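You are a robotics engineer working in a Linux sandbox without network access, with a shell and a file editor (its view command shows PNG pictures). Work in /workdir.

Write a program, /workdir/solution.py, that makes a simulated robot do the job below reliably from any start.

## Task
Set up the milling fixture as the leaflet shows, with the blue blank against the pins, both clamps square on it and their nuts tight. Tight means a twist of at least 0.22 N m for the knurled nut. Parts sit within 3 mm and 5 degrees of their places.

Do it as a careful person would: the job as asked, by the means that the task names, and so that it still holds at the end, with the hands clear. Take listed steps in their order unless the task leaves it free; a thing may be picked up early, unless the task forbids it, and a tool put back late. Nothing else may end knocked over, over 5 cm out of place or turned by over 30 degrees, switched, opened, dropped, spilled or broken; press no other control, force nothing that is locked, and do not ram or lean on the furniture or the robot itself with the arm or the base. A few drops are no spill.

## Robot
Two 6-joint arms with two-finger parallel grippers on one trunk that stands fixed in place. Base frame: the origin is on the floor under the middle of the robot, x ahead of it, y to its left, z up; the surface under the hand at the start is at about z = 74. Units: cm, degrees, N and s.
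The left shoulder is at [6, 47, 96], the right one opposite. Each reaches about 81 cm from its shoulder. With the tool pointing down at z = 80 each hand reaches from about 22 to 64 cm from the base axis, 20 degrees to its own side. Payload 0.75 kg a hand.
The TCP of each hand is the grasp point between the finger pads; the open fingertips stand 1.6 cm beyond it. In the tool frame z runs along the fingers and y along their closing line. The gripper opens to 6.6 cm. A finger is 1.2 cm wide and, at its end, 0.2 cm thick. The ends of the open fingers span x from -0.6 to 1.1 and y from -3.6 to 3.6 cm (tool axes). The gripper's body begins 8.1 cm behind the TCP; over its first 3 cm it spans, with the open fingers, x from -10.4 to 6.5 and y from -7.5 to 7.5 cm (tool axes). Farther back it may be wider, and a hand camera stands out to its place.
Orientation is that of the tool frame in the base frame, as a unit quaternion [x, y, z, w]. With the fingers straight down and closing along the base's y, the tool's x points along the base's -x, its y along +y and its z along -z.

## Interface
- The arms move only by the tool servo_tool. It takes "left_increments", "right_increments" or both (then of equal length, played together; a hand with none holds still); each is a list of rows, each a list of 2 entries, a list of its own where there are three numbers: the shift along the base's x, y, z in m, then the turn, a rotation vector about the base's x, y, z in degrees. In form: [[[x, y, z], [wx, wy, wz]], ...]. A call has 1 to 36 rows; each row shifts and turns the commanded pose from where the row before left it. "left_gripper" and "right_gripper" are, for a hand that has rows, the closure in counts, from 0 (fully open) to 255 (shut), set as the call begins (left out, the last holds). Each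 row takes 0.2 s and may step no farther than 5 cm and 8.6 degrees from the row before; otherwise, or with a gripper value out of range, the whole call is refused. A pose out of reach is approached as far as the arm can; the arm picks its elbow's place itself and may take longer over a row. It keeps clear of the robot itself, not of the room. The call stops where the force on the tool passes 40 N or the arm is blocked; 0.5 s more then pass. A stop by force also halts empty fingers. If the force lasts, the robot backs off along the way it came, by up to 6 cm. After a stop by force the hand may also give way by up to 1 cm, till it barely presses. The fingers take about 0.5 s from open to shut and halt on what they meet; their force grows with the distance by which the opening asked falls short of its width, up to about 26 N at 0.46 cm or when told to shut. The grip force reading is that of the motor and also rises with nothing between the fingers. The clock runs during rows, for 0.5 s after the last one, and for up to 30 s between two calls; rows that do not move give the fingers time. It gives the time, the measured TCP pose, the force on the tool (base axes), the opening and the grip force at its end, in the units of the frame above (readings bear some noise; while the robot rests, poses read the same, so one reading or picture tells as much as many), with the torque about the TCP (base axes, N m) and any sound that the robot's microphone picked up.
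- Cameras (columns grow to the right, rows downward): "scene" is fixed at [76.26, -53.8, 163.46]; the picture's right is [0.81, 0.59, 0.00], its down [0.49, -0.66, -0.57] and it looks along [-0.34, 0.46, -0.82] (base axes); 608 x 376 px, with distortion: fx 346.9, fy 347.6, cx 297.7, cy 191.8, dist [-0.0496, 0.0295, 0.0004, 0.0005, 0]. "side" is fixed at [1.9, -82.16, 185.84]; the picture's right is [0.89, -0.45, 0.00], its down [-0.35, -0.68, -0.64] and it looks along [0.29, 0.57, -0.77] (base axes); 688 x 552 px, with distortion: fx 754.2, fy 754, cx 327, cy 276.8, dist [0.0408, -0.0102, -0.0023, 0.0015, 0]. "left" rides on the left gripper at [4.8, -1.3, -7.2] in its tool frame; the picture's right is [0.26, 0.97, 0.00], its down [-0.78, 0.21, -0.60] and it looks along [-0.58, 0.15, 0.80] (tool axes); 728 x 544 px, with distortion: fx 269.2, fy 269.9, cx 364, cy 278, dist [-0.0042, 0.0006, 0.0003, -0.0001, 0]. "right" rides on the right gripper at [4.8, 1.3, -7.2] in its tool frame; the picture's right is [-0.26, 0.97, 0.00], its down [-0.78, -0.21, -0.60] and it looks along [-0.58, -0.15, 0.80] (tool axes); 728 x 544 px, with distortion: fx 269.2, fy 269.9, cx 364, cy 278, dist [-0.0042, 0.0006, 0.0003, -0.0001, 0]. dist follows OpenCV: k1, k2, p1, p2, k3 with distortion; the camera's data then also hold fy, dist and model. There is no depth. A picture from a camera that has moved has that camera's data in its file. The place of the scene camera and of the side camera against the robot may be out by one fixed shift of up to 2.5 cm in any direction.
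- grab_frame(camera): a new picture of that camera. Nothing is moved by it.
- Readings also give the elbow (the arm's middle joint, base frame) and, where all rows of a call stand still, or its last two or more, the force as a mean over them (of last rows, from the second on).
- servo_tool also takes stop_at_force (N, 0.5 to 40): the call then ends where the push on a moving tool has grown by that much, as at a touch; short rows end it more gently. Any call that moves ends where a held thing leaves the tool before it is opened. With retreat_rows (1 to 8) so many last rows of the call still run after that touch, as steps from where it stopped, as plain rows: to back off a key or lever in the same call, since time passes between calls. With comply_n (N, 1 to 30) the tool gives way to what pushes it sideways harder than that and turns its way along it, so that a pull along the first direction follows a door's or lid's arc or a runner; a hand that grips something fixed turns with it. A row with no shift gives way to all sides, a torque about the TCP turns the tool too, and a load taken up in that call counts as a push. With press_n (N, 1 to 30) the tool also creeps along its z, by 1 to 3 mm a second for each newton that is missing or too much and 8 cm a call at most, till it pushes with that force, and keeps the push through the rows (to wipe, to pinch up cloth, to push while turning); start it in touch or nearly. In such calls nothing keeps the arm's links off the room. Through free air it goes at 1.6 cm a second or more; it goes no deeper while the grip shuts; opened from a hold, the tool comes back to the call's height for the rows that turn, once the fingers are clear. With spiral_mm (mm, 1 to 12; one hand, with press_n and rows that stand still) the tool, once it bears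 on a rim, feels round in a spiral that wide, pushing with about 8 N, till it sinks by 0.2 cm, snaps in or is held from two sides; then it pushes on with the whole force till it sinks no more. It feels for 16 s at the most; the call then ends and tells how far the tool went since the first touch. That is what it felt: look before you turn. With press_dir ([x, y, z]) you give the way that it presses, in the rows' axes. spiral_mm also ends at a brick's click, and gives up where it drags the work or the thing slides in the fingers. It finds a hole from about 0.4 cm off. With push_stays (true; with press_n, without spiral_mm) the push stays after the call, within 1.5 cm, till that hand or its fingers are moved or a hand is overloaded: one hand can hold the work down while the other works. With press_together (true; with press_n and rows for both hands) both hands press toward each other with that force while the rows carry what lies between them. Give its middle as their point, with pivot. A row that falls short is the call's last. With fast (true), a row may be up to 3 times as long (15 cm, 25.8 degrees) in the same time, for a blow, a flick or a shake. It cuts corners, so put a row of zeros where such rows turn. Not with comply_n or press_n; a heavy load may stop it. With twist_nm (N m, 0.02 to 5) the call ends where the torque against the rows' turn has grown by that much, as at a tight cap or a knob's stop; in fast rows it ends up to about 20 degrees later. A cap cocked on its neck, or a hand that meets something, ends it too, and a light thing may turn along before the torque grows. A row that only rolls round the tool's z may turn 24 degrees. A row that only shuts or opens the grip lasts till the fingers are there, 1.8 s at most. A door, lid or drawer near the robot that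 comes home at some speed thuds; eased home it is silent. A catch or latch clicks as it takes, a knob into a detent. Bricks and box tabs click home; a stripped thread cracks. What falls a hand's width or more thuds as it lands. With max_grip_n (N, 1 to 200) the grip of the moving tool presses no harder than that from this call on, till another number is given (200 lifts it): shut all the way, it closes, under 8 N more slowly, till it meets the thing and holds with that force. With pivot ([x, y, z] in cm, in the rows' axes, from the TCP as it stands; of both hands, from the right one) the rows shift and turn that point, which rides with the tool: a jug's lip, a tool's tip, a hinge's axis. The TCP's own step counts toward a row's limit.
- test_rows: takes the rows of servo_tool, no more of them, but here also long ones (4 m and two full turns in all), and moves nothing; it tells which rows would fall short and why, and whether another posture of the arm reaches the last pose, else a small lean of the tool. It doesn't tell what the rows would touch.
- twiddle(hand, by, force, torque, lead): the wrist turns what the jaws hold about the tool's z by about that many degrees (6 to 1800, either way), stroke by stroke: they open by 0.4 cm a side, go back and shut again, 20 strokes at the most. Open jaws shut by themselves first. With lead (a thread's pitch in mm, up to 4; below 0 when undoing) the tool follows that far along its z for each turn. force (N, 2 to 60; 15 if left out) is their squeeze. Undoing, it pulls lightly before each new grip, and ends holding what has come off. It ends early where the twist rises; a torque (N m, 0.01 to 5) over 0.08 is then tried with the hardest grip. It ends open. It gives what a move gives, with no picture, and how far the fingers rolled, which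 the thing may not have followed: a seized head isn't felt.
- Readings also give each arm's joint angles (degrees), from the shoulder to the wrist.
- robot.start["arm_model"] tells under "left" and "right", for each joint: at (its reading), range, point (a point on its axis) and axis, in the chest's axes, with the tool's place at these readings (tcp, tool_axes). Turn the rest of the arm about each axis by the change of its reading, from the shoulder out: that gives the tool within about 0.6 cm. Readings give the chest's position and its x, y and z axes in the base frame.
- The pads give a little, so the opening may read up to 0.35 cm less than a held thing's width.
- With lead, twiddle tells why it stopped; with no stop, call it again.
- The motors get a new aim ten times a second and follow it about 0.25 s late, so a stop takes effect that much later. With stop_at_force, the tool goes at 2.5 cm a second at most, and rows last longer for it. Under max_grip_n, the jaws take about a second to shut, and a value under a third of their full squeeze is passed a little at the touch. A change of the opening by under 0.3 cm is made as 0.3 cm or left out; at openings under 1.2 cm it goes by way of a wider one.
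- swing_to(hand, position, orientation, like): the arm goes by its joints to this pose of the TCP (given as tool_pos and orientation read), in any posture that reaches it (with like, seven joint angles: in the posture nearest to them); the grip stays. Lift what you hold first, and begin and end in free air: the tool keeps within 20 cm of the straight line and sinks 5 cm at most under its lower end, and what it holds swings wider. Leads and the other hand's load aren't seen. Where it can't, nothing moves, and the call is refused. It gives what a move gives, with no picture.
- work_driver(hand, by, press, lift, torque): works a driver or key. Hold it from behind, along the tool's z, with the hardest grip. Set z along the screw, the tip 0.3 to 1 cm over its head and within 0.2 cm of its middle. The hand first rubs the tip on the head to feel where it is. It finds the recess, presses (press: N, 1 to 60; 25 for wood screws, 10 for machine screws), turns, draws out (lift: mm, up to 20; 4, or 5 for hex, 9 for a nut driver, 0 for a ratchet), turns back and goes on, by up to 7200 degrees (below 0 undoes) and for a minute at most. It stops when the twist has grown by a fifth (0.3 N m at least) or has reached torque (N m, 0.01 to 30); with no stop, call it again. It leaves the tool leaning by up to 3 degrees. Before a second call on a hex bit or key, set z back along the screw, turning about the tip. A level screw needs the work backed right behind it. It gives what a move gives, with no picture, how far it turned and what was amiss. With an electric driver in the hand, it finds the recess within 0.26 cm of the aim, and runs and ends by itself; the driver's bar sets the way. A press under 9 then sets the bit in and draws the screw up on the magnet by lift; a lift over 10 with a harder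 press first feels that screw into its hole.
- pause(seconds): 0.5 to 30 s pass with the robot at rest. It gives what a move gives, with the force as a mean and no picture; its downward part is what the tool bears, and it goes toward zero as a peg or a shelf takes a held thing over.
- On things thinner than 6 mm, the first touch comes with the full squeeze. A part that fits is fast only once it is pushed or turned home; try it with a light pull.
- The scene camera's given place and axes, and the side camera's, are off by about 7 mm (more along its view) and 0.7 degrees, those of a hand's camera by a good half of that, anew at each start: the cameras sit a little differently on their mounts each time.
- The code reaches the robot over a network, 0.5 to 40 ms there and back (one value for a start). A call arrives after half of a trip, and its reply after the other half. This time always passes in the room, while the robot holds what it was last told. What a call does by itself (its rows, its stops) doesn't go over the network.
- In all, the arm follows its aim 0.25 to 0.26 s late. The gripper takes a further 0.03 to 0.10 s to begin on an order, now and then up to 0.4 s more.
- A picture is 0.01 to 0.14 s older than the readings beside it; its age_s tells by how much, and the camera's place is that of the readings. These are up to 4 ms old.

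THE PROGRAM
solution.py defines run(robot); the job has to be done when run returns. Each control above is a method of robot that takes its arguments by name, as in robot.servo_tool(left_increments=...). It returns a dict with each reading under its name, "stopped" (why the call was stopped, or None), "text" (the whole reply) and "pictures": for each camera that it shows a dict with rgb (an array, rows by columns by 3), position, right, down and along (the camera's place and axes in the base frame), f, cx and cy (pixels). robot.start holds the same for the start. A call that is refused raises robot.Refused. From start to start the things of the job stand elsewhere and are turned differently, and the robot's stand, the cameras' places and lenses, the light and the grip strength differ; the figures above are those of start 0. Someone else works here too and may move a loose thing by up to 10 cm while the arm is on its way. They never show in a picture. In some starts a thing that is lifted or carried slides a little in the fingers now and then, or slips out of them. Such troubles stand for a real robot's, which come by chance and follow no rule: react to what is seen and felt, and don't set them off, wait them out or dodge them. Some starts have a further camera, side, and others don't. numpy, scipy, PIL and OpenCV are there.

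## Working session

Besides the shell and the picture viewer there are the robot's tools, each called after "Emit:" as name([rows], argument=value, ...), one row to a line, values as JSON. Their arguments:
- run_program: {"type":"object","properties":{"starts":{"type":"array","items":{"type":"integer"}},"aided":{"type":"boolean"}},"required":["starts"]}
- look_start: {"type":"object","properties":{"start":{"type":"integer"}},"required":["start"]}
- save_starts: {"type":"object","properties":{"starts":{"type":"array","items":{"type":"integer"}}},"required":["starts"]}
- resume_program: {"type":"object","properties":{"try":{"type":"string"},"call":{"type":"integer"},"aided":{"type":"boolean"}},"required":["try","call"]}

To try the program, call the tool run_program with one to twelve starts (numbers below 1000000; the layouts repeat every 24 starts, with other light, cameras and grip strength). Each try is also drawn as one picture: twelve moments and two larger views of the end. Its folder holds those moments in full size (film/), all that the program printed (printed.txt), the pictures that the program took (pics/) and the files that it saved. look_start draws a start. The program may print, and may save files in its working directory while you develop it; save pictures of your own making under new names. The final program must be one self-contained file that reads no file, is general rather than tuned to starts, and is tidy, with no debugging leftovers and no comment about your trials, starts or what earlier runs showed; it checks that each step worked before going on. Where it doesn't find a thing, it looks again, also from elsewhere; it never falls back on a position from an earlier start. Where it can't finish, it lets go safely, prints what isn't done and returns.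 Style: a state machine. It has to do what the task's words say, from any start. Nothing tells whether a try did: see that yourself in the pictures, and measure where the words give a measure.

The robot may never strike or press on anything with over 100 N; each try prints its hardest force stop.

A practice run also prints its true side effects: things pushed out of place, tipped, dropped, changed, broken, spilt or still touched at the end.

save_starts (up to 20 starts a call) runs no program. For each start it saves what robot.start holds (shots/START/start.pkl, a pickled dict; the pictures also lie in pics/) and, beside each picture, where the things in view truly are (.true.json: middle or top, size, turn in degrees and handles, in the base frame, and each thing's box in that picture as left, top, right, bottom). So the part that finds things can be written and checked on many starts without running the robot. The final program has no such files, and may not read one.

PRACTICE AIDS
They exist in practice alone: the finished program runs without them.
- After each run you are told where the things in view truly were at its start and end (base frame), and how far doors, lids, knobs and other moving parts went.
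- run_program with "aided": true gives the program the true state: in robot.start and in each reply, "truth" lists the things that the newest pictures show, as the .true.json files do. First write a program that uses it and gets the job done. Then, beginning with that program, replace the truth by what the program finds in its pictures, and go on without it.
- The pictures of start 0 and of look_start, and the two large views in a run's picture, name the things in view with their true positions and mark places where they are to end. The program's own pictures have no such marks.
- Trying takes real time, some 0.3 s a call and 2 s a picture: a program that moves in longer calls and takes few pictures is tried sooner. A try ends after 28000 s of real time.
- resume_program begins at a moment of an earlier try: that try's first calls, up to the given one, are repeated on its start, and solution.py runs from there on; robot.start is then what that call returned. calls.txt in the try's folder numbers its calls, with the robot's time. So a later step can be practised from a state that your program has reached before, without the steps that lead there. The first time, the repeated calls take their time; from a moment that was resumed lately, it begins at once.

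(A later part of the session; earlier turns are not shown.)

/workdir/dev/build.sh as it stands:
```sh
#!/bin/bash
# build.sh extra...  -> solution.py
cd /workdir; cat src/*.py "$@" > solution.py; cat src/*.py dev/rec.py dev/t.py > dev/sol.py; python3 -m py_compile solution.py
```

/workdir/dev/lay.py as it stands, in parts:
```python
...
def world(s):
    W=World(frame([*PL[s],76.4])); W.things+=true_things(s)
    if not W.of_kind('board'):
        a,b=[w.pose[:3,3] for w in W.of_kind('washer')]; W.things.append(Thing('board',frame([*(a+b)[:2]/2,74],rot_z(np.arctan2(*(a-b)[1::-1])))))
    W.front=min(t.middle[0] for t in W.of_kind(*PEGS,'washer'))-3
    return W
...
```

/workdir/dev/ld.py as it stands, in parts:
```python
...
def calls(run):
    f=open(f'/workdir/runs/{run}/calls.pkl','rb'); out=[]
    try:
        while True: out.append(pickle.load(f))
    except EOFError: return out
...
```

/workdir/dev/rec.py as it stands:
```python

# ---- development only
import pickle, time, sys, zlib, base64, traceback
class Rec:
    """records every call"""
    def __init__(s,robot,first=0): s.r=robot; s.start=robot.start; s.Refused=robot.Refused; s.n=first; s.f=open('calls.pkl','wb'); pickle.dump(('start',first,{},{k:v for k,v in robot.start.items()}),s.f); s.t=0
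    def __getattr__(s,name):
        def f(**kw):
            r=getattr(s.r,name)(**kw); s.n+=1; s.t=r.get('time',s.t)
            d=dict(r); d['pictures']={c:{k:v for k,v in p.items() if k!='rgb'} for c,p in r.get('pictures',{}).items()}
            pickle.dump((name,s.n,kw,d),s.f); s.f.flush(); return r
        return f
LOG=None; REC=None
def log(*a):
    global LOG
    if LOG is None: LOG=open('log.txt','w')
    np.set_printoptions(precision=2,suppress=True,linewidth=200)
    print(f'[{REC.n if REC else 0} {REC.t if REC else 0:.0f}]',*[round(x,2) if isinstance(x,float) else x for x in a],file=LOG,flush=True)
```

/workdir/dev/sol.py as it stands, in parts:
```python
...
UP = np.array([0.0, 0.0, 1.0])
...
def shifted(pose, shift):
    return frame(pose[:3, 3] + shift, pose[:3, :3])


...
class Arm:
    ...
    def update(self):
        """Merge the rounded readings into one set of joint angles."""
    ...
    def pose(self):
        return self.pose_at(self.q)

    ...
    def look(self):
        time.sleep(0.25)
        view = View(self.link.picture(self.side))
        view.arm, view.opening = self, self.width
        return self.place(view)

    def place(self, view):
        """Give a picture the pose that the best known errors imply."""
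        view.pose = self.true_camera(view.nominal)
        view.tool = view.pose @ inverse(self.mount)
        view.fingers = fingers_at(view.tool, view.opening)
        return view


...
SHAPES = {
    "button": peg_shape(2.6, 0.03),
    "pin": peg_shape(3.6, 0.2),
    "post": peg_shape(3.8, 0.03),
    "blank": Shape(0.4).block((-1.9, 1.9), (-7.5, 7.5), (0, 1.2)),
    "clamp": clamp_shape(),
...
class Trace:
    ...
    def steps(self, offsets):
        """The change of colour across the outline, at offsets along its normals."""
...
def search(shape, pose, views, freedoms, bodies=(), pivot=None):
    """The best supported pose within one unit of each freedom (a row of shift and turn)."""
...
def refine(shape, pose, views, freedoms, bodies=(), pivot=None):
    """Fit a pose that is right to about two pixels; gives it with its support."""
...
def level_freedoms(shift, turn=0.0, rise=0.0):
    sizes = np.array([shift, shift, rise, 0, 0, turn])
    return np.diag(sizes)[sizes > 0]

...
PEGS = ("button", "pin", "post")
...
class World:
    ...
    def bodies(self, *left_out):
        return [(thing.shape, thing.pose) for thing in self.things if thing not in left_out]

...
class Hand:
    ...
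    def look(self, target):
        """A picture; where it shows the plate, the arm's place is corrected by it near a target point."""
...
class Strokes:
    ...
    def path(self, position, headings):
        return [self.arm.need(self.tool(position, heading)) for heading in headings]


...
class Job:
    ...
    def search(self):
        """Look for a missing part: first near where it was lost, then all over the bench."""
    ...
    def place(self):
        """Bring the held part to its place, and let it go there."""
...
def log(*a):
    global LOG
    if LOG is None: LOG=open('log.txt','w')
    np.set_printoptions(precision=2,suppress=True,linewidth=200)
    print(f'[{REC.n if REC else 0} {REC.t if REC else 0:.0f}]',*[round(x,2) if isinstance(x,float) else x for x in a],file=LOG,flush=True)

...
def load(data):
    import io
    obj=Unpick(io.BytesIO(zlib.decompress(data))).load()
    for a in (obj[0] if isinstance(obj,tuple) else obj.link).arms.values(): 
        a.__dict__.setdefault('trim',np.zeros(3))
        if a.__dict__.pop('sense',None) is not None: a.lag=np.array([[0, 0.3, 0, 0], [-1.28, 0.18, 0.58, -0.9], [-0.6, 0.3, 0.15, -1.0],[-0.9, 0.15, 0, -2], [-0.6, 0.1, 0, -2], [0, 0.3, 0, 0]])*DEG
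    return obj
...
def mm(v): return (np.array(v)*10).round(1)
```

```bash
cd /workdir && sed -n '/===== 8 blank/,$p' runs/015_start2/log.txt | cut -c1-170 | head -120
```

```text
[206 312] ===== 8 blank [59.63 -2.27 74.61] right cost 7.0 open 5.2/5.2 pick [59.35 -2.85 76.  ] h65 l45 drop [34.46 -6.46 75.99] h135 l45 RELAY cpu 0
[207 317]  at [2.1 1.6 4.9]
[208 317]  see PICK blank 0.95 [ 0.2  1.2 -0. ] 0.0 trim [0. 0. 0.]
[210 320]  took [-0.7 -2.1  0.6] w 3.72
[213 326]  held 0.88 [-0.6  0.2 -0.4] [0.1 0.  0.2] trim [0. 0. 0.] w 3.72
[216 329]  aligned [-0.9 -1.8 -0.7] [-0.4  0.2  0.3] F [-1.1 -0.4 -4.5]
[217 331]  brought [-0.4  0.9  3.5] [0.1 0.3 0.1] F [-4.  -5.8  8.8]
[220 335]  see CHECK blank 0.95 [ 0.8  0.1 -0.1] 0.2 trim [0. 0. 0.]
[220 335] ===== 8 blank [34.08 -5.99 74.6 ] left cost 0.2 open 5.2/4.9 pick [34.09 -5.99 76.  ] h-45 l18 drop [43.2   9.89 79.61] h-90 l18  cpu 0
[223 345]  see PICK blank 0.96 [ 0.6  0.4 -0.1] -0.1 trim [0. 0. 0.]
[225 349]  took [-1.7 -0.2  0.2] w 3.72
[228 354]  held 0.93 [-1.  -0.6  0.7] [-0.1  0.3 -0. ] trim [-0.2 -0.2 -0.3] w 3.72
[230 356]  aligned [-0.  -0.4 -0.9] [-0.1  0.2  0.1] F [ 0.1 -1.  -0.4]
[231 358]  brought [ 2.3 -1.5  2.5] [-0.3 -0.4  0.3] F [0.1 0.2 1. ]
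[233 359]  brought [0.1 0.3 1.1] [-0.   0.   0.1] F [-2.7  1.8  1.5]
[234 361]  brought [ 2.  -3.   1.3] [-0.3 -0.6 -0.1] F [ 6.6 -7.7 -3.8]
[238 364]  see CHECK blank 0.87 [-0.1 -3.2 -0.3] -0.2 trim [-0.1 -0.  -0.2]
[238 364] !!! TROUBLE check the blank does not sit in its place
[240 366] recover -> CHOOSE
[240 366] ===== 8 blank [43.18  9.58 78.18] left cost 0.1 open 5.2/4.9 pick [43.18  9.2  79.38] h-90 l0 drop [43.2   9.52 79.4 ] h-90 l0  cpu 0
[242 369]  see PICK blank 0.94 [0.  3.1 0.1] 0.0 trim [-0.2 -0.4 -0.4]
[244 372]  took [-0.6  0.9 -0.2] w 3.72
[247 376]  held 0.94 [-0.6 -0.5  0.6] [-0.2  0.1  0.1] trim [ 0.1 -0.2 -0.4] w 3.72
[248 377]  aligned [-0.3 -0.3  0.2] [ 0.3 -0.1 -0. ] F [-4.3  4.1 -1.4]
[249 378]  brought [ 0.7 -0.1 -0.2] [ 0.  -0.4 -0.1] F [-1.  -0.1 -0.4]
[250 379]  brought [-0.4  0.9  0.4] [ 0.3 -0.1 -0.1] F [-4.2  3.1  3.3]
[251 381]  brought [ 2.3 -2.7  0.8] [-0.5 -0.5 -0.3] F [ 6.1 -8.7 -3.2]
[255 384]  see CHECK blank 0.94 [-0.4 -0.1 -0.5] -0.2 trim [ 0.  -0.3 -0. ]
[255 384] ===== 9 clamp [47.31 -8.65 74.62] right cost 4.3 open 3.8/3.8 pick [47.37 -8.82 75.82] h-71 l0 drop [29.   -0.82 75.8 ] h90 l0 RELAY cpu 1
[258 394]  see PICK clamp 0.81 [-0.1 -0.4 -0.9] -0.2 trim [0. 0. 0.]
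[261 398]  took [0.4 0.8 0.4] w 2.32
[264 406]  held 0.78 [-0.5  0.3  0.1] [ 0.4 -1.1 -0.3] trim [0. 0. 0.] w 2.32
[267 409]  aligned [ 0.9  0.6 -0.6] [ 0.2 -0.1 -0.2] F [ 1.1  3.7 -4.1]
[268 411]  brought [ 1.7 -0.5  2.1] [ 0.3 -0.1 -0.1] F [-2.2 -4.6  6.9]
[271 414]  see CHECK clamp 0.86 [ 1.7 -0.7 -0.5] -0.2 trim [0. 0. 0.]
[271 414] ===== 9 clamp [29.16 -1.07 74.55] left cost 0.0 open 3.8/3.5 pick [29.16 -1.65 75.75] h-90 l0 drop [48.38 14.09 80.6 ] h-0 l0  cpu 0
[274 423]  see PICK clamp 0.89 [0.8 0.  0.2] -0.0 trim [0. 0. 0.]
[276 426]  took [-0.2 -0.2  0.7] w 2.32
[279 432]  held 0.76 [ 0.3 -0.6  0.2] [-0.2  0.1  0.2] trim [ 0.2  0.1 -0.2] w 2.32
[280 434]  aligned [ 0.5 -0.2  1.2] [0.2 0.  0. ] F [ 5.  -3.4 -2.8]
[281 435]  brought [ 0.6 -0.3 -1.1] [-0.  0.  0.] F [ 1.  -0.5  0.2]
[282 435]  held 0.78 [-0.  0.  0.] [-0.1 -0.2  0.1] trim [-0. -0. -0.] w 2.32
[282 435]  entered [ 0.4 -0.4 18.5] [ 0.1 -0.1 -0.1] F [ 1.  -0.5  0.2]
[283 436]  brought [ 0.6  0.5 -1.4] [-0.  -0.1 -0.2] F [ 0.4  0.1 -0.6]
[284 437]  brought [1.1 0.4 0.9] [-0.1 -0.1 -0.1] F [-2.3  1.5  5.2]
[287 440]  see CHECK clamp 0.75 [ 1.   0.7 -0.4] -0.1 trim [-0.2  0.4  0. ]
[287 440] ===== 10 clamp [ 55.19 -19.53  74.64] right cost 4.3 open 3.8/3.8 pick [ 55.25 -19.15  75.98] h81 l10 drop [31.89 -3.5  75.94] h-0 l10 RELAY cpu 1
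[290 449]  see PICK clamp 0.81 [-0.1  0.7 -0.6] 0.0 trim [0. 0. 0.]
[294 453]  took [-1.4  0.4  0.9] w 2.32
[297 461]  held 0.81 [-0.1  0.3 -0.1] [ 0.4 -0.1  0. ] trim [0. 0. 0.] w 2.32
[300 463]  aligned [-1.4 -1.1 -1.5] [-0.1  0.3  0. ] F [ 0.1 -0.9 -3.7]
[301 465]  brought [0.2 0.9 2.7] [0.1 0.  0. ] F [-2.3 -5.4  7.1]
[304 468]  see CHECK clamp 0.86 [-0.4  0.9 -0.7] -0.1 trim [0. 0. 0.]
[304 468] ===== 10 clamp [31.46 -3.41 74.53] left cost 0.2 open 3.8/3.5 pick [31.85 -3.41 75.86] h-0 l10 drop [48.18  6.09 80.74] h-0 l10  cpu 0
[307 478]  see PICK clamp 0.83 [ 0.5 -0.   0.5] -0.0 trim [0. 0. 0.]
[309 481]  took [-0.3  0.2  0.4] w 2.32
[312 485]  held 0.73 [-0.3 -0.6  0.1] [-0.1 -0.2  0.1] trim [-0.5  0.  -0.2] w 2.32
[315 488]  aligned [-2.2  0.5 -3.7] [0.1 0.4 0. ] F [ 6.5 -7.9 -2.8]
[316 489]  brought [-0.9  0.8 -2.5] [ 0.1  0.1 -0.2] F [-0.5 -0.3  1.2]
[317 489]  held 0.75 [-0. -0.  0.] [ 0.  -0.1  0.1] trim [-0.3  0.  -0.2] w 2.32
[317 489]  entered [-0.7  0.8 17. ] [ 0.1  0.  -0.4] F [-0.5 -0.3  1.2]
[318 491]  brought [-1.3  0.7 -2.7] [ 0.1  0.3 -0.4] F [-0.6  0.7  0.4]
[320 492]  brought [ 0.9 -0.5  0.7] [-0.2 -0.3  0. ] F [-2.4  2.9 -0.1]
[323 494]  see CHECK clamp 0.71 [ 0.7 -0.5 -0.5] 0.1 trim [-0.3  0.  -0.3]
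[323 494] ===== 11 washer [ 31.2  -15.71  75.94] left cost 2.2 open 3.6/3.3 pick [ 30.94 -15.27  77.33] h-60 l35 drop [46.09 14.1  82.1 ] h-0 l35  cpu 1
[325 500]  see PICK washer 0.85 [ 0.7  0.  -0.1] 0.0 trim [0. 0. 0.]
[328 503]  took [-3.2 -0.3  0.1] w 2.08
[331 509]  held 0.62 [-3.2 -0.2  2.2] [-0.  -0.5  0. ] trim [-0.1  0.1 -0. ] w 2.08
[334 511]  aligned [ 1.  -1.4  2.1] [-0.3 -0.3 -0. ] F [ 0.5 -0.6 -2.8]
[335 513]  brought [ 2.4 -0.6  3.5] [-0.  -0.6  0. ] F [-0.8  1.5  6.4]
[336 516]  press [ 0.8  0.4 -8.9] stopped in row 2 (left hand): it sank and bears again, or is
[337 516]  held 0.74 [ 0.1 -0.1 -0.2] [-0.  -0.4  0. ] trim [-0.4  0.2 -0.1] w 2.08
[337 516]  entered [ 2.9 -0.1  2.2] [-0.1 -1.1  0. ] F [-0.6 -0.8  3.5]
[341 519]  see CHECK washer 0.71 [ 0.6 -0.3  0.1] 0.0 trim [-0.2  0.2  0.2]
[341 519] ===== 12 washer [ 34.53 -20.73  75.95] right cost 2.6 open 3.6/3.3 pick [ 34.86 -21.3   77.32] h120 l40 drop [45.96  5.93 82.08] h15 l40  cpu 0
[344 529]  see PICK washer 0.83 [-0.6  1.1 -1.3] 0.0 trim [0. 0. 0.]
[348 533]  took [-2.3 -0.4 -0.5] w 2.08
[351 542]  held 0.61 [-1.4  0.1 -0.5] [ 0.  -0.4 -0. ] trim [ 0.  -0.2 -0.1] w 2.08
[354 545]  aligned [-0.6 -0.8 -1.3] [-0.5  0.2  0. ] F [-3.8 -7.8  0.5]
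[355 546]  brought [0.9 0.7 4.4] [ 0.2 -0.3 -0. ] F [ 0.2 -0.5  3.1]
[356 549]  press [ 1.3  0.2 -9.4] stopped in row 2 (right hand): it sank and bears again, or i
[357 549]  held 0.75 [ 0.2  0.1 -0.3] [ 0.1  0.5 -0.1] trim [ 0.  -0.2 -0.1] w 2.08
[357 549]  entered [2.  1.  2.7] [ 0.2 -0.3  0. ] F [-1.7 -1.   1. ]
[361 553]  see CHECK washer 0.69 [0.3 0.1 0.1] 0.0 trim [-0.  -0.1  0. ]
[361 553] ===== 13 nut [ 61.06 -23.93  74.86] right cost 2.6 open 4.4/4.1 pick [ 60.78 -24.4   76.28] h60 l45 drop [46.32 13.62 83.14] h60 l45  cpu 0
[363 560]  see PICK nut 0.59 [0.5 0.6 0.2] 0.0 trim [0. 0. 0.]
[367 564]  took [2.4 1.4 0.3] w 2.84
[369 570]  at [-1.6  2.   3.5]
[370 570]  held 0.54 [ 0.   0.1 -1.1] [-0.1  0.6  0.1] trim [0. 0. 0.] w 2.84
[371 572]  aligned [-0.2  0.4  0.3] [-0.2  0.2  0. ] F [-1.6 -2.2  1.2]
[372 573]  brought [0.5 1.1 4.9] [ 0.2 -0.2  0. ] F [-2.6 -2.5  5.6]
[373 590]  press [-0.3 -0.6 -1.2] None
[374 590]  held 0.50 [ 0.3  0.1 -1.5] [ 0.1  4.3 -0.1] trim [0. 0. 0.] w 2.84
[374 590] !!! TROUBLE place the nut did not go in
[376 592] recover -> PLACE
[378 594]  held 0.50 [-0.4  0.   0.8] [ 0.1 -1.2 -0.1] trim [0. 0. 0.] w 2.84
[380 596]  aligned [-0.2 -0.  -0.9] [0.1 0.1 0. ] F [-6.6 -8.1  0. ]
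[381 597]  brought [-0.2  0.4  5.1] [0. 0. 0.] F [-10.3 -15.1   4.7]
[382 614]  press [-1.1 -1.9 -1.4] None
[383 614]  held 0.47 [-1.4  0.   0.8] [ 0.  3. -0.] trim [0. 0. 0.] w 2.84
[383 614] !!! TROUBLE place the nut did not go in
[385 616] recover -> PLACE
[387 618]  held 0.47 [ 0.2  0.  -0.3] [ 0.  0. -0.] trim [0. 0. 0.] w 2.84
[390 620]  aligned [-0.8  0.  -0.6] [-0.1  0.1 -0. ] F [-0.4  1.4  0.7]
[391 622]  brought [-0.3 -0.1  4.8] [-0.  0.  0.] F [-7.3 -9.8  6.4]
[392 638]  press [ 0.4  1.  -2.5] None
[393 638]  held 0.64 [-0.8 -0.  -3.2] [ 0.2  3.6 -0.2] trim [0. 0. 0.] w 2.84
[393 638] !!! TROUBLE place the nut did not go in
[395 641] recover -> PLACE
[397 643]  held 0.71 [-2.   0.2  3. ] [ 0.1 -0.4 -0.2] trim [0. 0. 0.] w 2.84
[400 646]  aligned [0.1 0.8 2.5] [-0.1 -0.  -0. ] F [ 0.5  0.3 -2.6]
[401 648]  brought [0.3 1.6 5.3] [ 0.2 -0.7  0. ] F [-0.9 -0.9  4.6]
[402 662]  press [ 0.4  0.9 -4.5] stopped in row 2 (right hand): it sank and bears again, or i
[403 662]  held 0.60 [-3.   0.1 -4.1] [ 0.4 -3.  -0.6] trim [0. 0. 0.] w 2.8
[403 662] !!! TROUBLE place the nut did not go in
[405 665] recover -> PLACE
[407 668]  held 0.62 [ 0.4  0.  -0.1] [ 0.3  0.5 -0.4] trim [0. 0. 0.] w 2.8
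[408 669]  aligned [-0.5  0.6  1.5] [-0.1 -0.  -0. ] F [0.1 0.  1.2]
[409 671]  brought [-0.7  0.3  5.6] [-0.   0.2  0. ] F [ -8.4 -13.6   9.6]
[410 680]  press [ 0.1  1.  -3.2] stopped in row 2 (right hand): it sank and bears again, or i
```

```bash
cd /workdir && cut -c1-110 runs/017_start5/log.txt | sed -n 1,200p | awk 'NR>1' | cut -d']' -f2- | head -90
```

```text
 start h111.1 x-0.0 0.04 2.88 32.5  (79.0, 81.3)
 in h102.9 x0.1 0.09 2.88 32.0  (71.0, 81.2)
 in h95.0 x0.1 0.12 2.88 33.0  (63.0, 81.2)
 in h87.0 x0.2 0.06 2.88 32.3  (55.0, 81.2)
 in h79.2 x0.1 0.09 2.88 33.1  (47.0, 81.2)
 in h71.2 x0.2 0.12 2.88 33.2  (39.0, 81.2)
 in h63.0 x0.2 0.1 2.88 33.3  (31.0, 81.2)
 in h55.7 x0.2 0.18 2.88 32.8  (23.0, 81.2)
 in h47.2 x0.1 0.16 2.88 33.0  (15.0, 81.2)
 in h39.7 x0.2 0.25 2.88 33.3  (7.0, 81.2)
 more h36.7 x0.1 0.23 2.88 33.3  (5.0, 81.2)
 more h33.5 x0.1 0.28 2.88 33.1  (1.0, 81.2)
 more h30.5 x0.2 0.28 2.88 33.1  (-1.0, 81.2)
 more h27.5 x0.2 0.27 2.88 33.3  (-4.0, 81.2)
 more h24.9 x0.3 0.3 2.88 33.1  (-7.0, 81.2)
 more h21.5 x0.5 0.33 2.88 33.1  (-10.0, 81.2)
 more h18.7 x0.4 0.36 2.88 32.8  (-13.0, 81.2)
 more h15.6 x0.2 0.36 2.92 32.7  (-14.0, 81.2)
 more h12.7 x-0.4 0.31 2.88 32.8  (-14.0, 81.2)
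 more h9.6 x-0.2 0.23 2.88 32.4  (-14.0, 81.2)
 more h6.1 x0.7 0.11 2.88 31.3  (-14.0, 81.2)
 more h3.4 x1.0 0.16 2.84 31.1  (-14.0, 81.2)
 24 h27.5 x-0.9 0.17 2.84 33.0  (-21.0, 81.2)
 24 h28.1 x-1.3 0.31 2.92 32.4  (-33.0, 81.2)
 24 h28.0 x0.6 0.37 2.92 32.6  (-34.0, 81.2)
 stop.2 h40.6 x-0.6 -0.25 2.84 32.9 STOP (-34.0, 81.2)
 regrip h-114.2 x0.2 0.11 2.88 33.2  (-34.0, 81.2)
 undo h-110.6 x-0.4 -0.19 2.84 33.2  (-34.0, 81.2)
 undo h-106.7 x0.0 -0.38 2.84 33.2  (-33.0, 81.2)
 undo h-102.9 x-0.2 -0.52 2.84 33.3  (-31.0, 81.2)
 undo h-99.4 x-0.4 -0.54 2.84 33.5  (-28.0, 81.2)
 undo h-94.9 x-0.3 -0.38 2.84 33.1  (-24.0, 81.2)
 undo h-91.1 x-0.2 -0.41 2.84 33.3  (-20.0, 81.2)
 undo h-86.5 x-0.1 -0.31 2.84 33.3  (-16.0, 81.2)
 undo h-82.8 x-0.2 -0.35 2.84 32.5  (-12.0, 81.2)
 undo h-78.5 x-0.4 -0.27 2.84 32.9  (-8.0, 81.2)
 undo h-74.6 x-0.4 -0.3 2.84 33.1  (-4.0, 81.2)
 undo h-70.6 x-0.3 -0.24 2.84 32.8  (0.0, 81.2)
 undo h-66.4 x-0.3 -0.19 2.84 32.8  (5.0, 81.2)
 undo h-62.5 x-0.3 -0.17 2.84 33.2  (8.0, 81.2)
 undo h-58.6 x-0.4 -0.17 2.84 32.9  (12.0, 81.2)
 undo h-54.3 x-0.3 -0.18 2.84 33.3  (17.0, 81.2)
 undo h-50.3 x-0.2 -0.16 2.84 32.4  (21.0, 81.2)
 weak h51.1 x-0.3 -0.07 2.92 21.2  (21.0, 81.2)
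 stop.12 h44.6 x-0.3 -0.19 2.92 21.4 STOP (15.0, 81.2)
 24 weak h27.9 x-0.6 0.2 2.92 20.3  (-5.0, 81.2)
 24 weak h28.0 x0.7 0.43 2.88 19.3  (-16.0, 81.2)
 24 weak h27.5 x-1.6 0.28 2.84 18.9  (-17.0, 81.2)
 24 weak h27.5 x-0.0 0.31 2.88 17.1  (-17.0, 81.2)
 24 weak pressed h27.1 x0.0 0.18 2.88 17.8  (-18.0, 81.2)
 24 weak pressed h27.1 x0.2 0.18 2.88 18.2  (-18.0, 81.2)
 undone h-54.5 x-0.1 -0.1 2.88 33.3  (42.0, 81.2)
 24 leaned h27.3 x-0.5 0.23 2.88 32.7  (18.0, 81.2)
 24 leaned h27.2 x0.2 0.28 2.88 33.3  (-5.0, 81.2)
 24 leaned h27.7 x-1.4 0.44 2.84 32.5  (-18.0, 81.2)
 24 leaned h27.1 x0.4 0.16 2.88 33.1  (-25.0, 81.2)
 24 leaned h27.7 x-0.6 0.38 2.88 32.3  (-40.0, 81.2)
 24 leaned h27.9 x-3.6 0.47 2.88 31.9  (-40.0, 81.2)
```

```bash
cd /workdir && ls runs/015_start2/pics | head -8; ls runs/015_start2/pics | wc -l; ls runs/015_start2 | grep state | head -40 | tr '\n' ' '; python3 - <<'E'
import sys; sys.path.insert(0,'dev')
from ld import *
C=calls('015_start2')
for c in C[55:64]: print(c[0],c[1],list(c[3].get('pictures',{})), list(c[2]))
print(C[60][3]['pictures'])
E
grep -h "held" runs/015_start*/log.txt | awk '{print $4}' | sort -n | awk '{a[int($1*20)]++} END{for(k in a) print k/20,a[k]}' | sort -n | tr '\n' ';'
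```

```text
000_left.json
000_left.png
000_right.json
000_right.png
000_scene.json
000_scene.png
000_side.json
000_side.png
238
state_0058.pkz state_0074.pkz state_0088.pkz state_0103.pkz state_0119.pkz state_0133.pkz state_0150.pkz state_0165.pkz state_0181.pkz state_0194.pkz state_0206.pkz state_0220.pkz state_0240.pkz state_0255.pkz state_0271.pkz state_0287.pkz state_0304.pkz state_0323.pkz state_0341.pkz state_0361.pkz servo_tool 55 [] ['right_increments']
grab_frame 56 ['right'] ['camera']
servo_tool 57 [] ['right_increments']
grab_frame 58 ['right'] ['camera']
servo_tool 59 [] ['left_increments', 'left_gripper']
grab_frame 60 ['left'] ['camera']
servo_tool 61 [] ['left_increments']
servo_tool 62 [] ['left_increments']
servo_tool 63 [] ['left_increments']
{'left': {'position': array([29.74, 19.47, 87.41]), 'right': array([ 0.44,  0.9 , -0.  ]), 'down': array([ 0.74, -0.36,  0.57]), 'along': array([ 0.51, -0.25, -0.82]), 'f': 269.2, 'cx': 364.0, 'cy': 278.0, 'fy': 269.9, 'dist': array([-0.,  0.,  0., -0.,  0.]), 'model': 'radial', 'age_s': 0.043}}
0 2;0.35 1;0.4 9;0.45 32;0.5 34;0.55 42;0.6 19;0.65 19;0.7 29;0.75 16;0.8 7;0.85 1;0.9 7;
```

```bash
cd /workdir && ls runs/015_start2/pics | sed -n 9,30p | tr '\n' ' '; cat >> dev/ld.py <<'E'

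def frames(run):
    """call number -> (picture dict with rgb, reading before it)"""
    C=calls(run); fs=sorted(f for f in glob.glob(f'/workdir/runs/{run}/pics/*.png') if not f.split('/')[-1].startswith('000')); out={}; k=0; reading=C[0][3]
    for name,n,kw,r in C[1:]:
        if 'left_tool_pos' in r: reading=r
        if name=='grab_frame': out[n]=(fs[k],r['pictures'][kw['camera']],kw['camera'],reading); k+=1
    return out
def state_before(run,n):
    f=[f for f in sorted(glob.glob(f'/workdir/runs/{run}/state_*.pkz')) if int(f.split('state_')[1][:4])<=n][-1]
    return S.load(open(f,'rb').read())
def view_at(job,F,n,target=None):
    f,p,side,reading=F[n]; arm=job.link.arms[side]; job.link.reading=reading; arm.update(); arm.trim=np.zeros(3)
    job.link.picture=lambda c:dict(p,rgb=cv2.imread(f)[...,::-1].copy()); sl=time.sleep; time.sleep=lambda t:0
    v=job.hands[arm].look(arm.pose[:3,3] if target is None else target); time.sleep=sl; v.n=n; return v
E
cat > dev/t16.py <<'E'
# supports of seated parts: present (CHECK pictures) and absent (any picture near the plate before)
from ld import *
import re
for run in sys.argv[1:]:
    F=frames(run); L=open(f'/workdir/runs/{run}/log.txt').read(); out=''
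    for m in re.finditer(r'\[(\d+) \d+\]  see CHECK (\w+) ([\d.]+) \[([^\]]*)\]',L):
        n=int(m.group(1)); job=state_before(run,n-1); kind,place=job.step
        v=view_at(job,F,n,place.pose[:3,3])
        if np.linalg.norm((v.tool-place.pose)[:2,3])>5: continue
        def fit(kind,place,left):
            sh=SHAPES[kind]; B=job.world.bodies(*left)
            if place.release:
                fr=level_freedoms(0,0,.6); p=search(sh,shifted(place.pose,.4*UP),[v],fr,B); p,s=refine(sh,p,[v],level_freedoms(.05,0,.2),B)
                return f'{s:.2f}/{mm(p[2,3]-place.pose[2,3])}'
            a=refine(sh,place.pose,[v],level_freedoms(.2,.03),B); p=search(sh,place.pose,[v],level_freedoms(.6,.1),B); b=refine(sh,p,[v],level_freedoms(.2,.03),B)
            return ' '.join(f'{s:.2f}{mm((p-place.pose)[:2,3])}' for p,s in(a,b))
        loose=[t for t in job.world.things[3:] if t not in job.seated]
        out+=f'\n {n} {kind} {fit(kind,place,loose)}'; k=len(job.seated)
        for kd,pl in job.steps[k+1:k+3]:
            if pl.release and (kd==kind or kd in PEGS): out+=f'   absent {kd} {fit(kd,pl,loose)}'
    print(run,out)
E
cd dev; bash build.sh; python3 t16.py 015_start2 015_start0 015_start9 2>&1 | tail -60
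```

```text
007_left.json 007_left.png 009_left.json 009_left.png 012_left.json 012_left.png 015_left.json 015_left.png 017_left.json 017_left.png 020_left.json 020_left.png 022_left.json 022_left.png 025_left.json 025_left.png 027_left.json 027_left.png 029_left.json 029_left.png 032_left.json 032_left.png 015_start2 
 74 button 0.60/0.9   absent button 0.20/-3.3   absent button 0.17/3.4
 88 button 0.61/0.7   absent button 0.14/5.2   absent pin 0.07/4.5
 103 button 0.59/0.6   absent pin -0.00/-2.0   absent pin 0.14/3.9
 119 pin 0.65/0.5   absent pin 0.06/7.8   absent pin 0.00/4.0
 133 pin 0.66/1.3   absent pin -0.01/-2.5   absent post 0.05/-0.9
 150 pin 0.58/0.0   absent post 0.12/3.5   absent post -0.08/-1.2
 165 post 0.76/0.4   absent post -0.03/-1.5
 181 post 0.74/1.0
 238 blank 0.92[-0.2 -0.1] 0.93[-0.2  0.4]
 255 blank 0.94[-0.5  0.4] 0.94[-0.5  0.6]
 287 clamp 0.74[0.9 0.6] 0.74[0.9 0.6]
 323 clamp 0.69[ 0.6 -0.5] 0.69[ 0.6 -0.5]
 341 washer 0.70/0.6   absent washer 0.11/-0.7
 361 washer 0.69/0.4
015_start0 
 75 button 0.60/0.5   absent button 0.13/5.0   absent button 0.06/-1.1
 92 button 0.71/0.4   absent button 0.13/-3.9   absent pin 0.00/4.0
 111 button 0.63/0.7   absent pin 0.00/4.0   absent pin 0.00/4.0
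 129 pin 0.68/-0.0   absent pin 0.08/6.2   absent pin 0.00/4.0
 145 pin 0.60/0.7   absent pin 0.11/6.4   absent post -0.04/-1.4
 162 pin 0.54/0.6   absent post 0.00/4.0   absent post 0.03/-0.7
 178 post 0.76/0.5   absent post 0.14/3.2
 195 post 0.72/0.6
 213 blank 0.92[-0.5  0.1] 0.92[-0.5  0.4]
 232 clamp 0.78[-0.4 -0.1] 0.78[-0.4 -0.1]
 251 clamp 0.66[-1.4  0.2] 0.66[-1.4  0.2]
 267 washer 0.84/1.1   absent washer 0.07/-2.2
 282 washer 0.84/-0.3
015_start9 
 73 button 0.50/0.4   absent button 0.23/-3.0   absent button 0.13/4.1
```

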